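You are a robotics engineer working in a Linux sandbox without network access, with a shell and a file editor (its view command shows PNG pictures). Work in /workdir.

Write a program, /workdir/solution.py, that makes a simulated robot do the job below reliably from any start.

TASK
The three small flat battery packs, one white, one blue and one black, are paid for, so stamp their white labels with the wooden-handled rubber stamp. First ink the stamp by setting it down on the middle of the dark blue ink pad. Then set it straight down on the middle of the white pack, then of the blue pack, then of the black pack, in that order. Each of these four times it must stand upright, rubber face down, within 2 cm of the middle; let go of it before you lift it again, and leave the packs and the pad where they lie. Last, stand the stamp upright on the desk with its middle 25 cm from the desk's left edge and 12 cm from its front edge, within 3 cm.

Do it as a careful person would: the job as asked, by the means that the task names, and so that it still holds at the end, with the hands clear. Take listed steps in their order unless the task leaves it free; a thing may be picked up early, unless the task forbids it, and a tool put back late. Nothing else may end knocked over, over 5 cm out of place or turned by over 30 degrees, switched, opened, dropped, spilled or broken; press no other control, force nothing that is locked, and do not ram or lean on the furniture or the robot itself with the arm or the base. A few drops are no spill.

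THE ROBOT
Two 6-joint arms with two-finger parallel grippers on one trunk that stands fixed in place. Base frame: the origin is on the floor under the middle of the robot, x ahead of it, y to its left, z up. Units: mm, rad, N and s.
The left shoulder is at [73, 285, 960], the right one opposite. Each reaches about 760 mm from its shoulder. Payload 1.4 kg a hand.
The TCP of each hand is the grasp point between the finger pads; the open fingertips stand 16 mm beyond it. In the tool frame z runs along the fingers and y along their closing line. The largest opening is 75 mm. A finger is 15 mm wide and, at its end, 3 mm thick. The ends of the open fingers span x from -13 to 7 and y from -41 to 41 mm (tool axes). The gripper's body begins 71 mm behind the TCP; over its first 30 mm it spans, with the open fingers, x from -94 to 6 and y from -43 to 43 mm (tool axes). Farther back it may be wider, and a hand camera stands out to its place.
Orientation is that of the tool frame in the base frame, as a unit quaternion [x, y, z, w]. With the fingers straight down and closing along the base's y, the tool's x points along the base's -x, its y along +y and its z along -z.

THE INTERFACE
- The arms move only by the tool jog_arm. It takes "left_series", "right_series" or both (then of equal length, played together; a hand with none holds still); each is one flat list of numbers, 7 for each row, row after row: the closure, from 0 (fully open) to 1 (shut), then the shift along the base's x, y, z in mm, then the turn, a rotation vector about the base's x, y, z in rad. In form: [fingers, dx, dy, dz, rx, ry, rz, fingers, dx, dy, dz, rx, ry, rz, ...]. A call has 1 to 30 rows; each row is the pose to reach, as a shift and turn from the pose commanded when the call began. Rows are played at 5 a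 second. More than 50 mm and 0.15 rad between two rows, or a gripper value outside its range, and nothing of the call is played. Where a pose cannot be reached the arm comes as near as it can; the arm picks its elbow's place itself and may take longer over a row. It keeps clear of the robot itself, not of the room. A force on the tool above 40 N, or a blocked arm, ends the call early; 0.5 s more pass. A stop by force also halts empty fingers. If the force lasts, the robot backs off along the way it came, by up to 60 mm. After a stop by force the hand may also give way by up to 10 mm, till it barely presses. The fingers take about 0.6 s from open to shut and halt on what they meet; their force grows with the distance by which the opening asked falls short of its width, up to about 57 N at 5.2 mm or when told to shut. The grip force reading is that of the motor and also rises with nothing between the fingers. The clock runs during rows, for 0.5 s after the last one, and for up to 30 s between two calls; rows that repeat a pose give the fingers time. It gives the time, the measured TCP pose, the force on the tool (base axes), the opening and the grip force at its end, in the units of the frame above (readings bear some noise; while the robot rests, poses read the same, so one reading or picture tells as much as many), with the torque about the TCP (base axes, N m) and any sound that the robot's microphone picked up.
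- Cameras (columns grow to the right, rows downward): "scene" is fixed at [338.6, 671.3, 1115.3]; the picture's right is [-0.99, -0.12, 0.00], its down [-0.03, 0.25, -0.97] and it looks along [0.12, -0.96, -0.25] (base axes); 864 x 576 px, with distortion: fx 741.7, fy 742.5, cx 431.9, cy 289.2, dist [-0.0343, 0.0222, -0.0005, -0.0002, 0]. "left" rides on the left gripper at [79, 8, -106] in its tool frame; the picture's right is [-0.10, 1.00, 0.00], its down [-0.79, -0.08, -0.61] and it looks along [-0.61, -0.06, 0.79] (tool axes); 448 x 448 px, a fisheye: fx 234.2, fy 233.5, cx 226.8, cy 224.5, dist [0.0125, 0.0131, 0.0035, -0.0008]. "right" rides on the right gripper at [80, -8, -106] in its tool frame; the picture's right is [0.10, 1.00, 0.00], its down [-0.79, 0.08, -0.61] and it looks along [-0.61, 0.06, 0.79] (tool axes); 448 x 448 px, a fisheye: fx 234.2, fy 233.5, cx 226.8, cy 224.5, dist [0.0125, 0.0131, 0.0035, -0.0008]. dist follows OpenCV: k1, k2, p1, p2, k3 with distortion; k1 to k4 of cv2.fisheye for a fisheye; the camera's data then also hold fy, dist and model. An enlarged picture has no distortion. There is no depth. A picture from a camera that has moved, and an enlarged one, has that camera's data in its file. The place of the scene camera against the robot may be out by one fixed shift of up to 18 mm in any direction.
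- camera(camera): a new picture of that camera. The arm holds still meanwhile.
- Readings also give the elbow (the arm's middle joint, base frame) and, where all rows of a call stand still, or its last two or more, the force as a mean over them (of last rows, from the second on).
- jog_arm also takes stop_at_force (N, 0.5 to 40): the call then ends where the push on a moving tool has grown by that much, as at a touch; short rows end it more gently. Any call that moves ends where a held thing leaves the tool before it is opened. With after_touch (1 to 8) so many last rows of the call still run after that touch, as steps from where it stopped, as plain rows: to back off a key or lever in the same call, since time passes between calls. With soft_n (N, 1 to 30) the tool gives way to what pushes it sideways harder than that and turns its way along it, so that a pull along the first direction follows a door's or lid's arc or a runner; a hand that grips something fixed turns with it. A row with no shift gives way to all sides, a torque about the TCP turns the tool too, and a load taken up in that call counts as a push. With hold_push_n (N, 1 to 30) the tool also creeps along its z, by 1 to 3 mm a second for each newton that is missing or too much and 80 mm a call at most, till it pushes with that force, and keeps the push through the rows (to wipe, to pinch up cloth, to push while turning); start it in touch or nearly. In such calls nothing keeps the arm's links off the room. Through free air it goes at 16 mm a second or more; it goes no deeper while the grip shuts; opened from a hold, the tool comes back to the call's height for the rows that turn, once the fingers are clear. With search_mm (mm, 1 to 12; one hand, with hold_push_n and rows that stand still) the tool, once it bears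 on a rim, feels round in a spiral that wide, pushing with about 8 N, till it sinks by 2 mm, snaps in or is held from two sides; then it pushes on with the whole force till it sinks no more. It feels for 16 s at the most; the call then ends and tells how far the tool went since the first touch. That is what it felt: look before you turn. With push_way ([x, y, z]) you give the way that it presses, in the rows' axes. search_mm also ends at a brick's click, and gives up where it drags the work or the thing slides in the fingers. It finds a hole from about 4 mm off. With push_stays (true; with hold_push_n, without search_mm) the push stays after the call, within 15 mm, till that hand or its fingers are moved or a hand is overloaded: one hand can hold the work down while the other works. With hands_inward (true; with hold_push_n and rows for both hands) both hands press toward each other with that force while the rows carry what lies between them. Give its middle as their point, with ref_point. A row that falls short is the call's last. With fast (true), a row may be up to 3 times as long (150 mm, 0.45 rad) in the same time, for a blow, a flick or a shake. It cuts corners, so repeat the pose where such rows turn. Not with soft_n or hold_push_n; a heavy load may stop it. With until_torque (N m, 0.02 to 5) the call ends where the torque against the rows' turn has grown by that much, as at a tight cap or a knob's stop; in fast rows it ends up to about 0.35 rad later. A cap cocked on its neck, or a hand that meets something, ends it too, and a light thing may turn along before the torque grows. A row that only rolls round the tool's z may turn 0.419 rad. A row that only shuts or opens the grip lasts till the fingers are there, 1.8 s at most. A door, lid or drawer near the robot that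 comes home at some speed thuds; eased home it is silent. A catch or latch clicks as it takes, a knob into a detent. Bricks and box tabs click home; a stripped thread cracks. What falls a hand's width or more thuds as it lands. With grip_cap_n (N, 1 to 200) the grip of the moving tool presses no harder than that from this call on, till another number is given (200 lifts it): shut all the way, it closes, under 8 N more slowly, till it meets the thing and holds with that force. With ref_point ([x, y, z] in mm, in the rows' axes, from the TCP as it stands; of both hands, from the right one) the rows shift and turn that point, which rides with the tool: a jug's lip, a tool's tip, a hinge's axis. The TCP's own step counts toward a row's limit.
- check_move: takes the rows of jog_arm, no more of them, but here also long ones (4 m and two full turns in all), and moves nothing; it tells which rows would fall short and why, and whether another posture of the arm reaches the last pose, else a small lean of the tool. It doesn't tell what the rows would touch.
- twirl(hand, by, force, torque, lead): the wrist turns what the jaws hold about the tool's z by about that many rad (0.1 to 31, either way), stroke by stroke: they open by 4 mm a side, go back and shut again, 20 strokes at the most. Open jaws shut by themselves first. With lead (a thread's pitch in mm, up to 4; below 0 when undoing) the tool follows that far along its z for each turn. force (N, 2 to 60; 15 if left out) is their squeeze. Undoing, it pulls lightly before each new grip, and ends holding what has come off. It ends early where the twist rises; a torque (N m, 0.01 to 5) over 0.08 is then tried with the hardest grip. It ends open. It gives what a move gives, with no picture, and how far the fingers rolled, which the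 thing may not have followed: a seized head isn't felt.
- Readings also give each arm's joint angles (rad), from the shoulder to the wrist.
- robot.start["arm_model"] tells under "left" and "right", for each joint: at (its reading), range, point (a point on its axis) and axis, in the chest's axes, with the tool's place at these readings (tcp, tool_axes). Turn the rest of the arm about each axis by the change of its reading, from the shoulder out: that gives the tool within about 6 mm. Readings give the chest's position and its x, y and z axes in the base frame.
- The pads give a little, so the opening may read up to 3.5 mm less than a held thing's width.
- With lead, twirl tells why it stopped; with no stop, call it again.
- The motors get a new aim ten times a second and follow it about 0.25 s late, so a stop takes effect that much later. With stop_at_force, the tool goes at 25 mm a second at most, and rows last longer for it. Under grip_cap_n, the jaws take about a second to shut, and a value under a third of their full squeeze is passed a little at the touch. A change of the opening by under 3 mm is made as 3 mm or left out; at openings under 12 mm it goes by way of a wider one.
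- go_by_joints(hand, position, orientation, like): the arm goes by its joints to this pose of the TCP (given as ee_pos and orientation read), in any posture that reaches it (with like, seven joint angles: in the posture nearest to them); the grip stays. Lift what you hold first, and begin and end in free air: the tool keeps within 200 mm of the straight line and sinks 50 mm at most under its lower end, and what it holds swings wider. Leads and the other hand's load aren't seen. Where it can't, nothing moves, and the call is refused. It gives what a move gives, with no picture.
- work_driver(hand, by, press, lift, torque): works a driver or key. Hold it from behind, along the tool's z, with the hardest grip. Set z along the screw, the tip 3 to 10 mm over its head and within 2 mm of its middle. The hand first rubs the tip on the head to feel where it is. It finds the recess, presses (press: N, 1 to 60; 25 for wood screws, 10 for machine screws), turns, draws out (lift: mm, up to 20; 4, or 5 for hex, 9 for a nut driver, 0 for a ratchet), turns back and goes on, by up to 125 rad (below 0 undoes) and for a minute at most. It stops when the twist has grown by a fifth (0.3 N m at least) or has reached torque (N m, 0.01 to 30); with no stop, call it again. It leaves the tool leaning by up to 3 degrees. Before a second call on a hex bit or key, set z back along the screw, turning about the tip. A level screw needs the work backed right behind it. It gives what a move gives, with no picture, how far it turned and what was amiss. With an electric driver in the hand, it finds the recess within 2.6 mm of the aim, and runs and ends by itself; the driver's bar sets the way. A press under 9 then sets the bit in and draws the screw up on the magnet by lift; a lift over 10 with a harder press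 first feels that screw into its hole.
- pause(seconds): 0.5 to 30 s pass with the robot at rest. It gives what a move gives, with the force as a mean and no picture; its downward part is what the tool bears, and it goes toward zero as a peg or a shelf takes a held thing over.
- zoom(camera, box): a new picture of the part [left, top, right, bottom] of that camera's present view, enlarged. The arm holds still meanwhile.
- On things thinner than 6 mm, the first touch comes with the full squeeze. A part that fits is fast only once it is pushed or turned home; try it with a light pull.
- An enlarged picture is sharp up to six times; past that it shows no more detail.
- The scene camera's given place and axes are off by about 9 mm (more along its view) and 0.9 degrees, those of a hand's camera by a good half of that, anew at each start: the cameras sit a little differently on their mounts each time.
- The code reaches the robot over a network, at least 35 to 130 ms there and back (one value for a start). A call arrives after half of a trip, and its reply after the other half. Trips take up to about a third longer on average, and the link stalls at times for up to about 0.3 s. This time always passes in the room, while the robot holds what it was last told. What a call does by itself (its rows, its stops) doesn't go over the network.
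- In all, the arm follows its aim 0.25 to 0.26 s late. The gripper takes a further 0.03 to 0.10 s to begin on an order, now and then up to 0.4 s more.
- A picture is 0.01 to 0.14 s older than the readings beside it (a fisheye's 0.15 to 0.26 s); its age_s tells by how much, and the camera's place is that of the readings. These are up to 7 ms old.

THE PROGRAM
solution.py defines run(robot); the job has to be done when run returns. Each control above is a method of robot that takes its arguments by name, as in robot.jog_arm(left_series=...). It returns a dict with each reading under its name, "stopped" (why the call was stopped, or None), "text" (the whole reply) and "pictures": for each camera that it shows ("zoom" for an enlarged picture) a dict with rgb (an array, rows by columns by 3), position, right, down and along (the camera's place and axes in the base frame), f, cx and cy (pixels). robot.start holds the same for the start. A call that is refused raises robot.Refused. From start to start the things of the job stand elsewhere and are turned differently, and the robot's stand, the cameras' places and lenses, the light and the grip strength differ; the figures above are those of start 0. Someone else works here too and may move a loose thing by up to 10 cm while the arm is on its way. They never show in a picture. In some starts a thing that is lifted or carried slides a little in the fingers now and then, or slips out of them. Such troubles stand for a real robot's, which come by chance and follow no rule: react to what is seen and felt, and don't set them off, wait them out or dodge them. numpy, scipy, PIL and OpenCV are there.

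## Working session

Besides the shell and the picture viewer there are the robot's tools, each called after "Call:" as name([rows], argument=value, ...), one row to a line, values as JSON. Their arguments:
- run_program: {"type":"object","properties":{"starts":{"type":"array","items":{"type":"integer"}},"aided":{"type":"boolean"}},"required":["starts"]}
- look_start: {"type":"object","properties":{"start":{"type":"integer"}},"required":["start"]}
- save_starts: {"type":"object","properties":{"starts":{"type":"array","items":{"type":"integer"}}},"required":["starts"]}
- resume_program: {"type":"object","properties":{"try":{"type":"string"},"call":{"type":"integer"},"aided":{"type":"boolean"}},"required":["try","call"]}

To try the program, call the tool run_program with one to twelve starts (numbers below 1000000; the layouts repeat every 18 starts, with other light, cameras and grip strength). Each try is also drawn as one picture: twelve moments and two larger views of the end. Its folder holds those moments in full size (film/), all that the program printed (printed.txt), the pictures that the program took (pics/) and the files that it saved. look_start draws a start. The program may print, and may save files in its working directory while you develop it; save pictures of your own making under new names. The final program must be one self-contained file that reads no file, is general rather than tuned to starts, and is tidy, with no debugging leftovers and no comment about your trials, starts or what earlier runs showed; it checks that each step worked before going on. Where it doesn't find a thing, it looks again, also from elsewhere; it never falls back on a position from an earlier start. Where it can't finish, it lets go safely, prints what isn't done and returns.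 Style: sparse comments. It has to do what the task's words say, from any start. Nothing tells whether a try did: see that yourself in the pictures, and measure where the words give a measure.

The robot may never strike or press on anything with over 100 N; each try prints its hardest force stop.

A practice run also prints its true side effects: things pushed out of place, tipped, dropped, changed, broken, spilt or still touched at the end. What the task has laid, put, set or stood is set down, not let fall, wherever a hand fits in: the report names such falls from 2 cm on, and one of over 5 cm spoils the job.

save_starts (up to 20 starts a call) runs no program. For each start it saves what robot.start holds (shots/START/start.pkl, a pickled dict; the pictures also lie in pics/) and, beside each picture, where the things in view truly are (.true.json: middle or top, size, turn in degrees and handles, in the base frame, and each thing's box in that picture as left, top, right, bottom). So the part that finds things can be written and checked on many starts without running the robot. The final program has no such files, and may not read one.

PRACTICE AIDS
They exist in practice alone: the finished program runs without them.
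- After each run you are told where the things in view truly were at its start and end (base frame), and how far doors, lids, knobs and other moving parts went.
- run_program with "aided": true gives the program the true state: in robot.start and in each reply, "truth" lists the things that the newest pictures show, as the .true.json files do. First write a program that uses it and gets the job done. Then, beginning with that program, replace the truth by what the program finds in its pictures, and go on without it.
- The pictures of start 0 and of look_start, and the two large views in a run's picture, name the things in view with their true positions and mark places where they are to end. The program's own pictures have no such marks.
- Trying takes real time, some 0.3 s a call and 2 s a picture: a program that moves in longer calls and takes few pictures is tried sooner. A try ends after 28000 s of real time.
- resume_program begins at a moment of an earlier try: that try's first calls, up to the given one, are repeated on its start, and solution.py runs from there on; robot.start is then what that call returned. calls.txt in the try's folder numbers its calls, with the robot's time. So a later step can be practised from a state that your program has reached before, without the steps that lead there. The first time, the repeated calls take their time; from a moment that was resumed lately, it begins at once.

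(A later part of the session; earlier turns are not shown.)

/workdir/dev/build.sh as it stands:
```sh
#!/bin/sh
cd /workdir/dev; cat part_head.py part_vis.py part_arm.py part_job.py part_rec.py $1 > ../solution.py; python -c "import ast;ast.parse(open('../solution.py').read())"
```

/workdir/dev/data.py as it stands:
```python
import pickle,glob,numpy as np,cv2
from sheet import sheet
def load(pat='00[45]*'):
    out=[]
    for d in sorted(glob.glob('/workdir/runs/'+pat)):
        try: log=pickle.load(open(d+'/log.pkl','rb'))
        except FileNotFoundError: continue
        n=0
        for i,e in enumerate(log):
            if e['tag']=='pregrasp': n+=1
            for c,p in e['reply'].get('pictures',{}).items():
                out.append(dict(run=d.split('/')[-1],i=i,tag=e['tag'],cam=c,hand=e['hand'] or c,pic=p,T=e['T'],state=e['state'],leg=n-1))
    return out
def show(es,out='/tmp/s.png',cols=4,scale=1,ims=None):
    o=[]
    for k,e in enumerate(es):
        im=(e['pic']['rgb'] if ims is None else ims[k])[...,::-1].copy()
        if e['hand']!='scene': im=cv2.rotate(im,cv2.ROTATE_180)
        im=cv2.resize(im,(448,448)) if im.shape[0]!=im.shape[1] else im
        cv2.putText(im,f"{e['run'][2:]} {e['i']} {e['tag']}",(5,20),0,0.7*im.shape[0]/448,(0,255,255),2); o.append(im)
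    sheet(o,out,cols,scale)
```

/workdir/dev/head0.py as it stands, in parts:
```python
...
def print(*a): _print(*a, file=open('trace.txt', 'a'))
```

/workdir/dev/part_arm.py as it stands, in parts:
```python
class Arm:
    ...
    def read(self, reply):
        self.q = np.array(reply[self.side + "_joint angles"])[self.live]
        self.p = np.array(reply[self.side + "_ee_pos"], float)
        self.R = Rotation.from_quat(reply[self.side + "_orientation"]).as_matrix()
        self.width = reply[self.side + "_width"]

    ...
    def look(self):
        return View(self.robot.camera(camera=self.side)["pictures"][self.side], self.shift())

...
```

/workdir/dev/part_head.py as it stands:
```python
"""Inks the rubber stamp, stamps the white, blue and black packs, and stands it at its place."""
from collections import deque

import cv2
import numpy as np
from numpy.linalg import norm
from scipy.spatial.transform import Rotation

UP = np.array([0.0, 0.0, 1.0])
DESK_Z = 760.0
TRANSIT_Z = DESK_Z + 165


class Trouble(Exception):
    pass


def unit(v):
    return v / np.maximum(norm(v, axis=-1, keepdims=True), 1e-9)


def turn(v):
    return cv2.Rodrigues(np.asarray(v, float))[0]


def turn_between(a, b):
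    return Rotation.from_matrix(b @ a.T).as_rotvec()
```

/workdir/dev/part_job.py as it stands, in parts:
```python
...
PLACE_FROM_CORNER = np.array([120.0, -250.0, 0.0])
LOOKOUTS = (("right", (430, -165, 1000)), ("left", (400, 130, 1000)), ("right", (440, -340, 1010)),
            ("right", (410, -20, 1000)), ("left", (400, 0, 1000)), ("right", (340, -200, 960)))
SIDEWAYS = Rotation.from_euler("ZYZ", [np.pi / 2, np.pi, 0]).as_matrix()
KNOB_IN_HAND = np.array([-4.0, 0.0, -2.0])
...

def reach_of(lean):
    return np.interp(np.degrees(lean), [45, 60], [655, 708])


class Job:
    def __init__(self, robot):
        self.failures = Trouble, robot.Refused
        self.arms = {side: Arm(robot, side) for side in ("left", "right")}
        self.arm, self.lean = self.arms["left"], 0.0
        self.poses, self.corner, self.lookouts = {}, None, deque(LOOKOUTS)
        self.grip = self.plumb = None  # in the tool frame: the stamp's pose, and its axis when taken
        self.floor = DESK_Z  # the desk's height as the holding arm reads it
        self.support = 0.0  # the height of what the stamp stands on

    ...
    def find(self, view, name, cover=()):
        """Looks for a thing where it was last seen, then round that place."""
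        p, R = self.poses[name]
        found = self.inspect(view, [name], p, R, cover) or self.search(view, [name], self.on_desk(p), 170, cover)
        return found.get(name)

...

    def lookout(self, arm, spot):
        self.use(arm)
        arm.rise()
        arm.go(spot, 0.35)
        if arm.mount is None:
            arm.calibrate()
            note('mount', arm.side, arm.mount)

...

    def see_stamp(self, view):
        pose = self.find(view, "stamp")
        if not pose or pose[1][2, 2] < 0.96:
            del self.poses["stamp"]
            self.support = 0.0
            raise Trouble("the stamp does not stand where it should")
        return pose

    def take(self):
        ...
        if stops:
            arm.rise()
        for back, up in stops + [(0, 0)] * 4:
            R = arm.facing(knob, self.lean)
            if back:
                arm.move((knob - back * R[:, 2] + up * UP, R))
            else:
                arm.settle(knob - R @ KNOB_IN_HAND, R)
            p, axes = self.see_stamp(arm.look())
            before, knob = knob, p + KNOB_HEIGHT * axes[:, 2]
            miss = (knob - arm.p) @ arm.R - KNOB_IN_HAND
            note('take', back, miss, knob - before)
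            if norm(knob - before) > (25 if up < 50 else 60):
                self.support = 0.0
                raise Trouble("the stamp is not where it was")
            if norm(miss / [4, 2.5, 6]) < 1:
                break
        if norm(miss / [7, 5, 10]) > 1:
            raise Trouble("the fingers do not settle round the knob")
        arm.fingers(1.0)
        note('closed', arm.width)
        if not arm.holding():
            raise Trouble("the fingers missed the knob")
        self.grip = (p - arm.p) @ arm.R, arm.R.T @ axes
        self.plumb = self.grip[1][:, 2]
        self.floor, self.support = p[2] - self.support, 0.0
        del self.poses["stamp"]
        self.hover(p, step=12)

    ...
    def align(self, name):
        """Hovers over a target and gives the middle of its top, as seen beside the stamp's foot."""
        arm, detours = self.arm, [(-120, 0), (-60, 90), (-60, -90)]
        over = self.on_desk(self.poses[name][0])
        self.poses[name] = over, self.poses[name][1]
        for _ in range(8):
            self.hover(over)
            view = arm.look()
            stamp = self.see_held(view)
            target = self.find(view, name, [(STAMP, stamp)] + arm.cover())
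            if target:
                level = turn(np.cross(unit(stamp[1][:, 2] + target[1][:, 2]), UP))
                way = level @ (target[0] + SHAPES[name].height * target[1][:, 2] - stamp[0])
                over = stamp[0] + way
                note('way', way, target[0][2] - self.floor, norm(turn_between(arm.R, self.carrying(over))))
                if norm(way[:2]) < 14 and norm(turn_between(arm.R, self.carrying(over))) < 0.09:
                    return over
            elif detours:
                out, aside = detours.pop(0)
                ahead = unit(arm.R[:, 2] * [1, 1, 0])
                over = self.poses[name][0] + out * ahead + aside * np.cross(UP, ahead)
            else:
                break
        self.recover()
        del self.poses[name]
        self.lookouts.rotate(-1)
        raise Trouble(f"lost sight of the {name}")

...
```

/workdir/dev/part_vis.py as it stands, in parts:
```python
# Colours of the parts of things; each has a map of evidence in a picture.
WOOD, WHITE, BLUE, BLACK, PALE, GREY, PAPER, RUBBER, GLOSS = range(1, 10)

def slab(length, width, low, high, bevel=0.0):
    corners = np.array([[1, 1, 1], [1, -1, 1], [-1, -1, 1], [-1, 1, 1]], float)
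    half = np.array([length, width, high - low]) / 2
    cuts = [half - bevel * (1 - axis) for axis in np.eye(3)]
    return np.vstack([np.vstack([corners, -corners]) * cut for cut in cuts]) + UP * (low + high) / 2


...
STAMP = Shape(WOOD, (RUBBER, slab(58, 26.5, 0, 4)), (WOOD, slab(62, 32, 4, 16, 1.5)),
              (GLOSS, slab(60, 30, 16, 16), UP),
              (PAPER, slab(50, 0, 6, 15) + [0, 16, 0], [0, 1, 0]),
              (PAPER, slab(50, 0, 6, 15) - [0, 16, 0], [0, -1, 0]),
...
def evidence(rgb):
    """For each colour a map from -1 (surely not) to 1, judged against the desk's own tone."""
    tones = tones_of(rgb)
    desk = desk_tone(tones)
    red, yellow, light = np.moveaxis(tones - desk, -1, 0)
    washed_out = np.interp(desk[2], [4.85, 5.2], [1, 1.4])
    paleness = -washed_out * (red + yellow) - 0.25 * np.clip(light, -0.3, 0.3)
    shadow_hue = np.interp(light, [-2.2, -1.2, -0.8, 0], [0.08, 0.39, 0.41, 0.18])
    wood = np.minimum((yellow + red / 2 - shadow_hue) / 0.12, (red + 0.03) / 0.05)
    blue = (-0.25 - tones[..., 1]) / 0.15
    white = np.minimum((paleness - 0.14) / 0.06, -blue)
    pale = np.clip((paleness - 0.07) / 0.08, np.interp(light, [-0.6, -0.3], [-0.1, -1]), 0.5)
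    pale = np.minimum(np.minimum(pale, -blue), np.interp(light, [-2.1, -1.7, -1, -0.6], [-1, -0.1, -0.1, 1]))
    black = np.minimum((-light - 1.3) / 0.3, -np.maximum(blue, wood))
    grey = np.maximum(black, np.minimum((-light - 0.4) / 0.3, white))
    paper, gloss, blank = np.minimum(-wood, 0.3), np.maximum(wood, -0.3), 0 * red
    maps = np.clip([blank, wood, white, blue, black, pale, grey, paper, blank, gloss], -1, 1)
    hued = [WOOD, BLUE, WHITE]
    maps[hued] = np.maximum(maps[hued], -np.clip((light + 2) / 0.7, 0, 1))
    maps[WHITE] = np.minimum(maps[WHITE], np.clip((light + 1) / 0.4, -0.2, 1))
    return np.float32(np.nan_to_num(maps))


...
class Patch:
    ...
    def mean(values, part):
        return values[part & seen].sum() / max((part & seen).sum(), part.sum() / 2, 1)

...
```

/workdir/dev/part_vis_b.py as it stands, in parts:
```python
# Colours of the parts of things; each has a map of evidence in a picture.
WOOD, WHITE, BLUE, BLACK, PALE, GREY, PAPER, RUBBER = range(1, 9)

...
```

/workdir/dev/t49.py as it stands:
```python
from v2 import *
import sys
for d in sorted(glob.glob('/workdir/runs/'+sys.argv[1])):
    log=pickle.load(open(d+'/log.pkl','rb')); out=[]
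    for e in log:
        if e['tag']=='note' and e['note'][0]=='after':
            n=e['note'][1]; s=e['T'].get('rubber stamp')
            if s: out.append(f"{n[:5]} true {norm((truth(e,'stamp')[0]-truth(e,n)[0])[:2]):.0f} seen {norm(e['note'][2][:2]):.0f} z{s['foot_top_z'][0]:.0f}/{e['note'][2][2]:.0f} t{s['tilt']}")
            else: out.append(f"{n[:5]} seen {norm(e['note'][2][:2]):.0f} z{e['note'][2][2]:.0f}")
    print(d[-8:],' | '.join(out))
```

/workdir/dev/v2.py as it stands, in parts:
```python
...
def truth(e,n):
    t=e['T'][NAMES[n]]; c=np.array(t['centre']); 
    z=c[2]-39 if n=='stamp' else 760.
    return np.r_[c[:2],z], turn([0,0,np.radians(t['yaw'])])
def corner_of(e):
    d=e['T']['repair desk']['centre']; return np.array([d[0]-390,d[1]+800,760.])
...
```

```bash
cd /workdir/dev; python - <<'E'
s=open('part_vis.py').read()
def rep(a,b):
    global s
    assert s.count(a)==1,a
    s=s.replace(a,b)
rep("WOOD, WHITE, BLUE, BLACK, PALE, GREY, PAPER, RUBBER, GLOSS = range(1, 10)","WOOD, WHITE, BLUE, BLACK, PALE, GREY, PAPER, RUBBER = range(1, 9)")
rep("""              (GLOSS, slab(60, 30, 16, 16), UP),
""","")
rep("""    paper, gloss, blank = np.minimum(-wood, 0.3), np.maximum(wood, -0.3), 0 * red
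    maps = np.clip([blank, wood, white, blue, black, pale, grey, paper, blank, gloss], -1, 1)
""","""    paper, blank = np.minimum(-wood, 0.3), 0 * red
    maps = np.clip([blank, wood, white, blue, black, pale, grey, paper, blank], -1, 1)
""")
open('part_vis.py','w').write(s)
s=open('part_job.py').read()
a=s.index("LOOKOUTS = "); b=s.index("SIDEWAYS = ")
s=s[:a]+'''LOOKOUTS = (("right", (430, -165, 1000)), ("right", (410, -20, 1000)), ("right", (440, -340, 1010)),
            ("left", (400, 130, 1000)), ("left", (400, 0, 1000)), ("right", (340, -200, 960)))
'''+s[b:]
rep('''    def see_stamp(self, view):
        pose = self.find(view, "stamp")
        if not pose or pose[1][2, 2] < 0.96:
            del self.poses["stamp"]
''','''    def see_stamp(self, view, most_tilt=0.28):
        pose = self.find(view, "stamp")
        if not pose or tilt_of(pose[1]) > most_tilt:
            self.forget("stamp")
''')
rep('''    def lookout(self, arm, spot):''','''    def forget(self, name):
        """The thing is looked for anew, from another lookout first."""
        del self.poses[name]
        self.lookouts.rotate(-1)

    def lookout(self, arm, spot):''')
rep("p, axes = self.see_stamp(arm.look())","p, axes = self.see_stamp(arm.look(), most_tilt=0.5)")
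rep("self.plumb = self.grip[1][:, 2]","self.plumb = (axes[:, 2] if tilt_of(axes) < 0.2 else UP) @ arm.R")
rep("# in the tool frame: the stamp's pose, and its axis when taken","# in the tool frame: the stamp's pose, and the vertical")
rep('''        del self.poses[name]
        self.lookouts.rotate(-1)
        raise Trouble(f"lost''','''        self.forget(name)
        raise Trouble(f"lost''')
rep('''aside * np.cross(UP, ahead)
''','''aside * np.cross(UP, ahead)
                over[0] = max(over[0], self.corner[0] + 50)
''')
rep('''def reach_of(lean):''','''def tilt_of(R):
    return np.arccos(min(R[2, 2], 1))


def reach_of(lean):''')
open('part_job.py','w').write(s)
E
./build.sh tail5.py; python t58.py | head -9; sed -n '/def take/,/def held/p' part_job.py
```

```text
181
[[0.46 0.41 0.43 0.51 0.41 0.43 0.56 0.39 0.05]
 [0.49 0.43 0.45 0.67 0.44 0.45 0.76 0.5  0.09]
 [0.65 0.58 0.67 0.75 0.6  0.68 0.86 0.82 0.22]
 [0.74 0.72 0.76 0.93 0.77 0.77 1.05 1.88 0.64]
 [0.8  0.8  0.83 1.02 0.83 0.83 1.13 3.77 1.77]
 [0.85 0.86 0.87 1.06 0.87 0.88 1.15 6.52 5.82]
 [0.87 0.87 0.89 1.11 0.89 0.9  1.15 7.4  7.27]]
019_start401 96 [0.65 0.65 0.69 0.95 0.68 0.69 1.07 6.58 1.65]
    def take(self):
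        """Closes in on the knob, looking after each step, then grips and lifts the stamp."""
        arm = self.arm
        knob = self.poses["stamp"][0] + KNOB_HEIGHT * UP
        stops = [(70, 50), (45, 10)] if norm(arm.p - knob) > 70 else []
        if stops:
            arm.rise()
        for back, up in stops + [(0, 0)] * 4:
            R = arm.facing(knob, self.lean)
            if back:
                arm.move((knob - back * R[:, 2] + up * UP, R))
            else:
                arm.settle(knob - R @ KNOB_IN_HAND, R)
            p, axes = self.see_stamp(arm.look(), most_tilt=0.5)
            before, knob = knob, p + KNOB_HEIGHT * axes[:, 2]
            miss = (knob - arm.p) @ arm.R - KNOB_IN_HAND
            note('take', back, miss, knob - before)
            if norm(knob - before) > (25 if up < 50 else 60):
                self.support = 0.0
                raise Trouble("the stamp is not where it was")
            if norm(miss / [4, 2.5, 6]) < 1:
                break
        if norm(miss / [7, 5, 10]) > 1:
            raise Trouble("the fingers do not settle round the knob")
        arm.fingers(1.0)
        note('closed', arm.width)
        if not arm.holding():
            raise Trouble("the fingers missed the knob")
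        self.grip = (p - arm.p) @ arm.R, arm.R.T @ axes
        self.plumb = (axes[:, 2] if tilt_of(axes) < 0.2 else UP) @ arm.R
        self.floor, self.support = p[2] - self.support, 0.0
        del self.poses["stamp"]
        self.hover(p, step=12)

    def held(self):
```

Call:
run_program(starts=[415,404,401,422,423,424,425,426], aided=true)

```text
start 415: the program ran to its end; ended at 202 s after 180 calls; force stops 0; side effects: none; picture: runs/022_start415/film.png
truly, at the start (base frame, mm): rubber stamp middle [478.0, -123.0, 799.0], turned -90.0 degrees; open ink pad middle [567.0, -33.0, 765.0], turned 114.0 degrees; white cell pack middle [554.0, -269.0, 765.0], turned -45.0 degrees; blue cell pack middle [408.0, -138.0, 765.0], turned 21.0 degrees; black cell pack middle [420.0, -291.0, 765.0], turned 82.0 degrees; repair desk middle [740.0, -400.0, 380.0], turned -90.0 degrees; brass screw middle [653.0, -180.0, 775.0], turned 94.0 degrees; brass screw middle [654.0, -162.0, 775.0], turned -156.0 degrees; screw dish middle [665.0, -165.0, 772.0], turned -90.0 degrees; brass screw middle [678.0, -168.0, 775.0], turned -36.0 degrees; brass screw middle [676.0, -151.0, 775.0], turned -106.0 degrees; repair card middle [660.0, 30.0, 760.0], turned -86.0 degrees; parts scale tare button middle [704.0, 215.0, 779.0], slid to -0.0 (shut 0.0, open 2.0)
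truly, at the end (base frame, mm): rubber stamp middle [482.0, 137.0, 799.0], turned -66.0 degrees; open ink pad middle [567.0, -33.0, 765.0], turned 114.0 degrees; white cell pack middle [554.0, -269.0, 765.0], turned -45.0 degrees; blue cell pack middle [409.0, -138.0, 765.0], turned 21.0 degrees; black cell pack middle [420.0, -291.0, 765.0], turned 82.0 degrees; repair desk middle [740.0, -400.0, 380.0], turned -90.0 degrees; brass screw middle [653.0, -180.0, 775.0], turned 94.0 degrees; brass screw middle [654.0, -162.0, 775.0], turned -156.0 degrees
truly, parts that move: parts scale tare button slides from 0 (shut) to 2 (open) mm: -0 at the start, -0 to -0 on the way, -0 at the end; charge key slides from 0 (shut) to 2 (open) mm: -0 at the start, -0 to -0 on the way, -0 at the end; store key slides from 0 (shut) to 2 (open) mm: -0 at the start, -0 to -0 on the way, -0 at the end
Done: find the desk's corner
Setback: the stamp is not where it was
Done: set the stamp on the ink pad
Done: set the stamp on the white pack
Done: set the stamp on the blue pack
Done: set the stamp on the black pack
Done: stand the stamp at its place

start 404: the program ran to its end; ended at 234 s after 217 calls; force stops 0; side effects: none; picture: runs/022_start404/film.png
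truly, at the start (base frame, mm): rubber stamp middle [554.0, 84.0, 799.0], turned -90.0 degrees; open ink pad middle [656.0, 1.0, 765.0], turned -63.0 degrees; white cell pack middle [543.0, -60.0, 765.0], turned -122.0 degrees; blue cell pack middle [670.0, -267.0, 765.0], turned -74.0 degrees; black cell pack middle [531.0, -148.0, 765.0], turned 107.0 degrees; repair desk middle [840.0, -400.0, 380.0], turned -90.0 degrees
truly, at the end (base frame, mm): rubber stamp middle [563.0, 148.0, 799.0], turned -83.0 degrees; open ink pad middle [656.0, 1.0, 765.0], turned -63.0 degrees; white cell pack middle [544.0, -60.0, 765.0], turned -122.0 degrees; blue cell pack middle [670.0, -267.0, 765.0], turned -74.0 degrees; black cell pack middle [531.0, -148.0, 765.0], turned 107.0 degrees; repair desk middle [840.0, -400.0, 380.0], turned -90.0 degrees
truly, parts that move: parts scale tare button slides from 0 (shut) to 2 (open) mm: -0 at the start, -0 to -0 on the way, -0 at the end; charge key slides from 0 (shut) to 2 (open) mm: -0 at the start, -0 to -0 on the way, -0 at the end; store key slides from 0 (shut) to 2 (open) mm: -0 at the start, -0 to -0 on the way, -0 at the end
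Done: find the desk's corner
Setback: the stamp is not where it was
Done: set the stamp on the ink pad
Done: set the stamp on the white pack
Done: set the stamp on the blue pack
Done: set the stamp on the black pack
Done: stand the stamp at its place

start 401: the program ran to its end; ended at 242 s after 203 calls; force stops 0; side effects: none; picture: runs/022_start401/film.png
truly, at the start (base frame, mm): rubber stamp middle [456.0, 39.0, 799.0], turned -90.0 degrees; open ink pad middle [551.0, 41.0, 765.0], turned -167.0 degrees; white cell pack middle [632.0, -178.0, 765.0], turned -76.0 degrees; blue cell pack middle [554.0, -92.0, 765.0], turned -23.0 degrees; black cell pack middle [453.0, -92.0, 765.0], turned 156.0 degrees; repair desk middle [790.0, -350.0, 380.0], turned -90.0 degrees; brass screw middle [703.0, -130.0, 775.0], turned 94.0 degrees; repair card middle [710.0, 80.0, 760.0], turned -86.0 degrees; brass screw middle [704.0, -112.0, 775.0], turned -156.0 degrees; screw dish middle [715.0, -115.0, 772.0], turned -90.0 degrees; brass screw middle [728.0, -118.0, 775.0], turned -36.0 degrees; brass screw middle [726.0, -101.0, 775.0], turned -106.0 degrees; parts scale tare button middle [754.0, 265.0, 779.0], slid to -0.0 (shut 0.0, open 2.0)
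truly, at the end (base frame, mm): rubber stamp middle [519.0, 193.0, 799.0], turned -60.0 degrees; open ink pad middle [551.0, 41.0, 765.0], turned -167.0 degrees; white cell pack middle [632.0, -178.0, 765.0], turned -76.0 degrees; blue cell pack middle [554.0, -92.0, 765.0], turned -23.0 degrees; black cell pack middle [454.0, -91.0, 765.0], turned 156.0 degrees; repair desk middle [790.0, -350.0, 380.0], turned -90.0 degrees
truly, parts that move: parts scale tare button slides from 0 (shut) to 2 (open) mm: -0 at the start, -0 to -0 on the way, -0 at the end
Done: find the desk's corner
Setback: the stamp is not where it was
Done: set the stamp on the ink pad
Done: set the stamp on the white pack
Done: set the stamp on the blue pack
Done: set the stamp on the black pack
Done: stand the stamp at its place

start 422: the program ran to its end; ended at 291 s after 249 calls; force stops 0; side effects: none; picture: runs/022_start422/film.png
truly, at the start (base frame, mm): rubber stamp middle [554.0, 84.0, 799.0], turned -90.0 degrees; open ink pad middle [656.0, 1.0, 765.0], turned -63.0 degrees; white cell pack middle [543.0, -60.0, 765.0], turned -122.0 degrees; blue cell pack middle [670.0, -267.0, 765.0], turned -74.0 degrees; black cell pack middle [531.0, -148.0, 765.0], turned 107.0 degrees; repair desk middle [840.0, -400.0, 380.0], turned -90.0 degrees
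truly, at the end (base frame, mm): rubber stamp middle [561.0, 140.0, 799.0], turned -86.0 degrees; open ink pad middle [656.0, 1.0, 765.0], turned -63.0 degrees; white cell pack middle [543.0, -60.0, 765.0], turned -122.0 degrees; blue cell pack middle [670.0, -267.0, 765.0], turned -74.0 degrees; black cell pack middle [531.0, -148.0, 765.0], turned 107.0 degrees; repair desk middle [840.0, -400.0, 380.0], turned -90.0 degrees
truly, parts that move: parts scale tare button slides from 0 (shut) to 2 (open) mm: -0 at the start, -0 to -0 on the way, -0 at the end; charge key slides from 0 (shut) to 2 (open) mm: -0 at the start, -0 to -0 on the way, -0 at the end; left trigger turns from 0 (shut) to 18 (open) degrees: -0 at the start, -0 to -0 on the way, -0 at the end; right trigger turns from 0 (shut) to 18 (open) degrees: -0 at the start, -0 to -0 on the way, -0 at the end
Done: find the desk's corner
Done: set the stamp on the ink pad
Setback: lost sight of the white pack
Done: set the stamp on the white pack
Done: set the stamp on the blue pack
Done: set the stamp on the black pack
Done: stand the stamp at its place

start 423: the program ran to its end; ended at 242 s after 200 calls; force stops 0; side effects: none; picture: runs/022_start423/film.png
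truly, at the start (base frame, mm): rubber stamp middle [389.0, 30.0, 799.0], turned -90.0 degrees; open ink pad middle [485.0, -18.0, 765.0], turned 58.0 degrees; white cell pack middle [534.0, -299.0, 765.0], turned 47.0 degrees; blue cell pack middle [586.0, -66.0, 765.0], turned -88.0 degrees; black cell pack middle [402.0, -289.0, 765.0], turned 118.0 degrees; repair desk middle [740.0, -400.0, 380.0], turned -90.0 degrees; repair card middle [660.0, 30.0, 760.0], turned -86.0 degrees; parts scale tare button middle [704.0, 215.0, 779.0], slid to -0.0 (shut 0.0, open 2.0); screw dish middle [665.0, -165.0, 772.0], turned -90.0 degrees
truly, at the end (base frame, mm): rubber stamp middle [465.0, 161.0, 799.0], turned -89.0 degrees; open ink pad middle [485.0, -18.0, 765.0], turned 58.0 degrees; white cell pack middle [535.0, -299.0, 765.0], turned 47.0 degrees; blue cell pack middle [586.0, -66.0, 765.0], turned -88.0 degrees; black cell pack middle [402.0, -289.0, 765.0], turned 118.0 degrees; repair desk middle [740.0, -400.0, 380.0], turned -90.0 degrees
truly, parts that move: parts scale tare button slides from 0 (shut) to 2 (open) mm: -0 at the start, -0 to -0 on the way, -0 at the end; right trigger turns from 0 (shut) to 18 (open) degrees: -0 at the start, -0 to -0 on the way, -0 at the end; left trigger turns from 0 (shut) to 18 (open) degrees: -0 at the start, -0 to -0 on the way, -0 at the end; charge key slides from 0 (shut) to 2 (open) mm: -0 at the start, -0 to -0 on the way, -0 at the end; store key slides from 0 (shut) to 2 (open) mm: -0 at the start, -0 to -0 on the way, -0 at the end
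Done: find the desk's corner
Setback: the stamp is not where it was
Done: set the stamp on the ink pad
Done: set the stamp on the white pack
Done: set the stamp on the blue pack
Done: set the stamp on the black pack
Done: stand the stamp at its place

start 424: the program ran to its end; ended at 245 s after 196 calls; force stops 0; side effects: none; picture: runs/022_start424/film.png
truly, at the start (base frame, mm): rubber stamp middle [433.0, -78.0, 799.0], turned -90.0 degrees; open ink pad middle [539.0, -111.0, 765.0], turned -154.0 degrees; white cell pack middle [612.0, -267.0, 765.0], turned 141.0 degrees; blue cell pack middle [472.0, -297.0, 765.0], turned -27.0 degrees; black cell pack middle [450.0, -194.0, 765.0], turned 9.0 degrees; repair desk middle [790.0, -450.0, 380.0], turned -90.0 degrees; screw dish middle [715.0, -215.0, 772.0], turned -90.0 degrees
truly, at the end (base frame, mm): rubber stamp middle [521.0, 99.0, 799.0], turned -82.0 degrees; open ink pad middle [539.0, -111.0, 765.0], turned -154.0 degrees; white cell pack middle [612.0, -267.0, 765.0], turned 141.0 degrees; blue cell pack middle [472.0, -297.0, 765.0], turned -27.0 degrees; black cell pack middle [451.0, -194.0, 765.0], turned 9.0 degrees; repair desk middle [790.0, -450.0, 380.0], turned -90.0 degrees
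truly, parts that move: parts scale tare button slides from 0 (shut) to 2 (open) mm: -0 at the start, -0 to -0 on the way, -0 at the end; inner thumbstick turns from 0 (shut) to 22 (open) degrees: 0 at the start, 0 to 0 on the way, 0 at the end
Done: find the desk's corner
Setback: the stamp is not where it was
Done: set the stamp on the ink pad
Done: set the stamp on the white pack
Done: set the stamp on the blue pack
Done: set the stamp on the black pack
Done: stand the stamp at its place

start 425: the program ran to its end; ended at 189 s after 157 calls; force stops 0; side effects: none; picture: runs/022_start425/film.png
truly, at the start (base frame, mm): rubber stamp middle [508.0, -117.0, 799.0], turned -90.0 degrees; open ink pad middle [615.0, -33.0, 765.0], turned -176.0 degrees; white cell pack middle [599.0, -153.0, 765.0], turned 94.0 degrees; blue cell pack middle [484.0, -217.0, 765.0], turned -73.0 degrees; black cell pack middle [545.0, -292.0, 765.0], turned -173.0 degrees; repair desk middle [790.0, -450.0, 380.0], turned -90.0 degrees; brass screw middle [703.0, -230.0, 775.0], turned 94.0 degrees; brass screw middle [704.0, -212.0, 775.0], turned -156.0 degrees; screw dish middle [715.0, -215.0, 772.0], turned -90.0 degrees; repair card middle [710.0, -20.0, 760.0], turned -86.0 degrees; brass screw middle [726.0, -201.0, 775.0], turned -106.0 degrees; brass screw middle [728.0, -218.0, 775.0], turned -36.0 degrees
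truly, at the end (base frame, mm): rubber stamp middle [510.0, 95.0, 799.0], turned -72.0 degrees; open ink pad middle [615.0, -33.0, 765.0], turned -176.0 degrees; white cell pack middle [600.0, -153.0, 765.0], turned 94.0 degrees; blue cell pack middle [484.0, -217.0, 765.0], turned -73.0 degrees; black cell pack middle [545.0, -292.0, 765.0], turned -173.0 degrees; repair desk middle [790.0, -450.0, 380.0], turned -90.0 degrees
truly, parts that move: parts scale tare button slides from 0 (shut) to 2 (open) mm: -0 at the start, -0 to -0 on the way, -0 at the end; charge key slides from 0 (shut) to 2 (open) mm: -0 at the start, -0 to -0 on the way, -0 at the end
Done: find the desk's corner
Setback: the stamp is not where it was
Done: set the stamp on the ink pad
Done: set the stamp on the white pack
Done: set the stamp on the blue pack
Done: set the stamp on the black pack
Done: stand the stamp at its place

start 426: the program ran to its end; ended at 227 s after 188 calls; force stops 0; side effects: none; picture: runs/022_start426/film.png
truly, at the start (base frame, mm): rubber stamp middle [432.0, -97.0, 799.0], turned -90.0 degrees; open ink pad middle [566.0, -51.0, 765.0], turned 166.0 degrees; white cell pack middle [518.0, -316.0, 765.0], turned -71.0 degrees; blue cell pack middle [586.0, -244.0, 765.0], turned -112.0 degrees; black cell pack middle [498.0, -158.0, 765.0], turned -164.0 degrees; repair desk middle [790.0, -450.0, 380.0], turned -90.0 degrees; screw dish middle [715.0, -215.0, 772.0], turned -90.0 degrees
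truly, at the end (base frame, mm): rubber stamp middle [513.0, 107.0, 799.0], turned -76.0 degrees; open ink pad middle [566.0, -51.0, 765.0], turned 166.0 degrees; white cell pack middle [518.0, -316.0, 765.0], turned -71.0 degrees; blue cell pack middle [586.0, -244.0, 765.0], turned -112.0 degrees; black cell pack middle [498.0, -158.0, 765.0], turned -164.0 degrees; repair desk middle [790.0, -450.0, 380.0], turned -90.0 degrees
truly, parts that move: parts scale tare button slides from 0 (shut) to 2 (open) mm: -0 at the start, -0 to -0 on the way, -0 at the end; inner thumbstick turns from 0 (shut) to 22 (open) degrees: 0 at the start, 0 to 0 on the way, 0 at the end; left paddle microswitch button slides from 0 (shut) to 1 (open) mm: -0 at the start, -0 to -0 on the way, -0 at the end
Done: find the desk's corner
Setback: the stamp is not where it was
Done: set the stamp on the ink pad
Done: set the stamp on the white pack
Done: set the stamp on the blue pack
Done: set the stamp on the black pack
Done: stand the stamp at its place
```

```bash
cd /workdir/dev; python t49.py '022_*'; cat > t61.py <<'E'
from v2 import *
import sys
E=[]
for d in sorted(sum([glob.glob('/workdir/runs/'+a) for a in sys.argv[1:]],[])):
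    log=pickle.load(open(d+'/log.pkl','rb')); out=[]
    for e in log:
        if e['tag']=='note' and e['note'][0]=='measure' and 'rubber stamp' in e['T']:
            m=e['note'][4][:2]-[120,-250]; t=(truth(e,'stamp')[0]-corner_of(e))[:2]-[120,-250]; E.append(m-t); out.append(f'seen {np.round(m)} true {np.round(t)}')
    print(d[-8:],*out)
E=np.array(E); print(E.mean(0),E.std(0),norm(E,axis=1).max())
E
python t61.py '019_*' '020_*' '022_*'; grep "JOLT\|SETBACK\| way \|held" ../runs/022_start422/trace.txt | sed -n 5,22p | cut -c1-130;  grep "recognise white" ../runs/022_start422/trace.txt | awk '{print}' | cut -c1-120 | sed -n 4,60p | awk '$0 ~ /\] 0\.[0-9]+ /'
```

```text
start401 ink p true 5 seen 7 z771/8 t0 | white true 3 seen 1 z770/8 t0 | blue  true 1 seen 3 z770/10 t0 | black true 1 seen 1 z770/9 t0
start404 ink p true 6 seen 8 z771/9 t0 | white true 2 seen 1 z770/8 t0 | blue  true 0 seen 0 z770/7 t0 | black true 3 seen 1 z770/7 t0
start415 ink p true 2 seen 6 z771/13 t0 | white true 6 seen 2 z770/9 t0 | blue  true 5 seen 3 z770/17 t0 | black true 3 seen 1 z770/13 t0
start422 ink p true 1 seen 3 z771/10 t0 | white true 3 seen 2 z770/8 t0 | blue  true 1 seen 3 z770/7 t0 | black true 3 seen 1 z770/7 t0
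start423 ink p true 2 seen 5 z771/16 t0 | white true 4 seen 1 z770/12 t0 | blue  true 1 seen 3 z770/12 t0 | black true 1 seen 1 z770/13 t0
start424 ink p true 1 seen 1 z771/12 t0 | white true 5 seen 3 z770/13 t0 | blue  true 3 seen 3 z770/11 t0 | black true 1 seen 1 z770/10 t0
start425 ink p true 19 seen 8 z771/28 t0 | white true 4 seen 1 z770/10 t0 | blue  true 1 seen 1 z770/10 t0 | black true 1 seen 1 z770/12 t0
start426 ink p true 2 seen 1 z771/13 t0 | white true 3 seen 2 z770/9 t0 | blue  true 3 seen 1 z770/10 t0 | black true 1 seen 2 z770/11 t0
start401 seen [-11.   9.] true [-12.   2.]
start404 seen [-2.  1.] true [-5. -1.]
start406 seen [-5. -2.] true [-4. -1.]
start407 seen [-7.  7.] true [-5.  7.]
start408 seen [  8. -38.] true [  1. -25.] seen [-4.  6.] true [-9. 11.]
start409 seen [  4. -29.] true [ -1. -20.] seen [-6. 12.] true [-7. 11.]
start410 seen [-11.   6.] true [-14.   5.]
start411 seen [3. 3.] true [4. 3.]
start412 seen [-16.   5.] true [-14.   2.] seen [-21.  10.] true [-19.   3.] seen [-24.   7.] true [-22.   1.] seen [14. -9.] true [ 20. -15.] seen [-8. 13.] true [-5.  7.]
start413 seen [11. -9.] true [ 8. -1.]
start401 seen [-14.   8.] true [-12.   1.] seen [-4.  0.] true [-1. -7.]
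start404 seen [-6. -1.] true [-7. -2.]
start415 seen [11. -9.] true [ 12. -13.]
start422 seen [-6. -8.] true [ -9. -10.]
start423 seen [ 25. -18.] true [23. -7.] seen [-6.  6.] true [-5. 11.]
start424 seen [-10.  12.] true [-8.  8.] seen [-2.  1.] true [ 1. -1.]
start425 seen [-11.  -3.] true [-10.  -5.]
start426 seen [  7. -19.] true [  2. -11.] seen [-4.  7.] true [-7.  7.]
[0.33798501 0.26774386] [3.08553388 5.63711531] 14.56538400734709
[48 54.4] held 0.62 [ 0.4  0.2 -0.1] 0.10 28.80   || [589. 141. 835.] z796.0 t0
[49 54.4] way [  55.6 -133.6  -21.9] 2.24 0.18   || [589. 141. 835.] z796.0 t0
[51 58.0] held 0.49 [-0.5 -0.   0.1] 0.40 28.80   || [644.   9. 833.] z794.0 t0
[52 58.0] way [  9.   -4.4 -23.7] 0.60 0.01   || [644.   9. 833.] z794.0 t0
[61 68.0] JOLT white pack [-61.7  28.    0. ]   || [656.   2. 810.] z771.0 t0
[76 82.5] held 0.40 [-1.1 -1.   2.1] 1.74 28.80   || [464. -39. 834.] z794.0 t0
[84 89.9] held 0.43 [ 0.1 -0.  -0.1] 0.15 28.80   || [492.  37. 837.] z798.0 t0
[91 95.6] held 0.45 [ 0.4 -0.5 -0.7] 0.38 28.80   || [492.  70. 836.] z797.0 t0
[99 103.9] held 0.40 [-0.4  0.6  0.9] 0.33 28.80   || [494. -88. 832.] z793.0 t1
[114 125.2] SETBACK lost sight of the white pack   || [501. 151. 799.] z760.0 t0
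[136 154.3] held 0.38 [-0.5 -0.3  1. ] 0.62 28.80   || [523. -74. 833.] z794.0 t0
[137 154.3] way [ 16.9  15.7 -23.4] 3.03 0.04   || [523. -74. 833.] z794.0 t0
[139 156.6] held 0.40 [0.  0.5 0. ] 0.68 28.80   || [538. -58. 833.] z794.0 t1
[140 156.6] way [  1.6   0.1 -23. ] 3.34 0.01   || [538. -58. 833.] z794.0 t1
[149 166.8] JOLT blue pack [  4.9 -61.3   0. ]   || [541. -58. 809.] z770.0 t0
[170 193.2] held 0.60 [-0.2  0.   0.4] 0.39 28.80   || [ 653. -347.  834.] z794.0 t1
[172 193.2] way [ 18.6  80.8 -24. ] 1.68 0.13   || [ 653. -347.  834.] z794.0 t1
[174 197.0] held 0.64 [ 0.3 -0.7  0. ] 0.44 28.80   || [ 671. -267.  835.] z796.0 t1
[77 82.5] recognise white pack [472.3 -40.1 751.2] [445.8 -63.7 772.1] 0.14 0.00 0.16 0.04 0.10   || [464. -39. 834.] z7
[118 132.4] recognise white pack [ 508. -160.  760.] [ 518.1 -166.7  741.7] 0.24 0.00 0.25 0.55 1.81 6.20   || [501. 151
[119 132.4] recognise white pack [526. -70. 760.] [528.1 -76.9 748.4] 0.71 0.00 0.71 0.91 1.20 2.70   || [501. 151. 799.
[137 154.3] recognise white pack [528.1 -76.9 749.7] [544.1 -60.2 752.7] 0.61 0.00 0.49 0.91 1.08   || [523. -74. 833.] 
[140 156.6] recognise white pack [544.1 -60.2 752.7] [546.  -57.8 753. ] 0.63 0.00 0.51 0.90 1.05   || [538. -58. 833.] 
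[199 221.3] recognise white pack [560.2 -27.1 747.2] [545.7 -52.4 754.7] 0.80 0.00 0.80 0.94 1.28 2.33   || [ 606. -147.
[201 221.3] recognise white pack [ 538.2 -137.1  747.2] [ 543.6 -127.5  731.1] 0.37 0.06 0.56 0.79 1.82 0.88   || [ 606.
```

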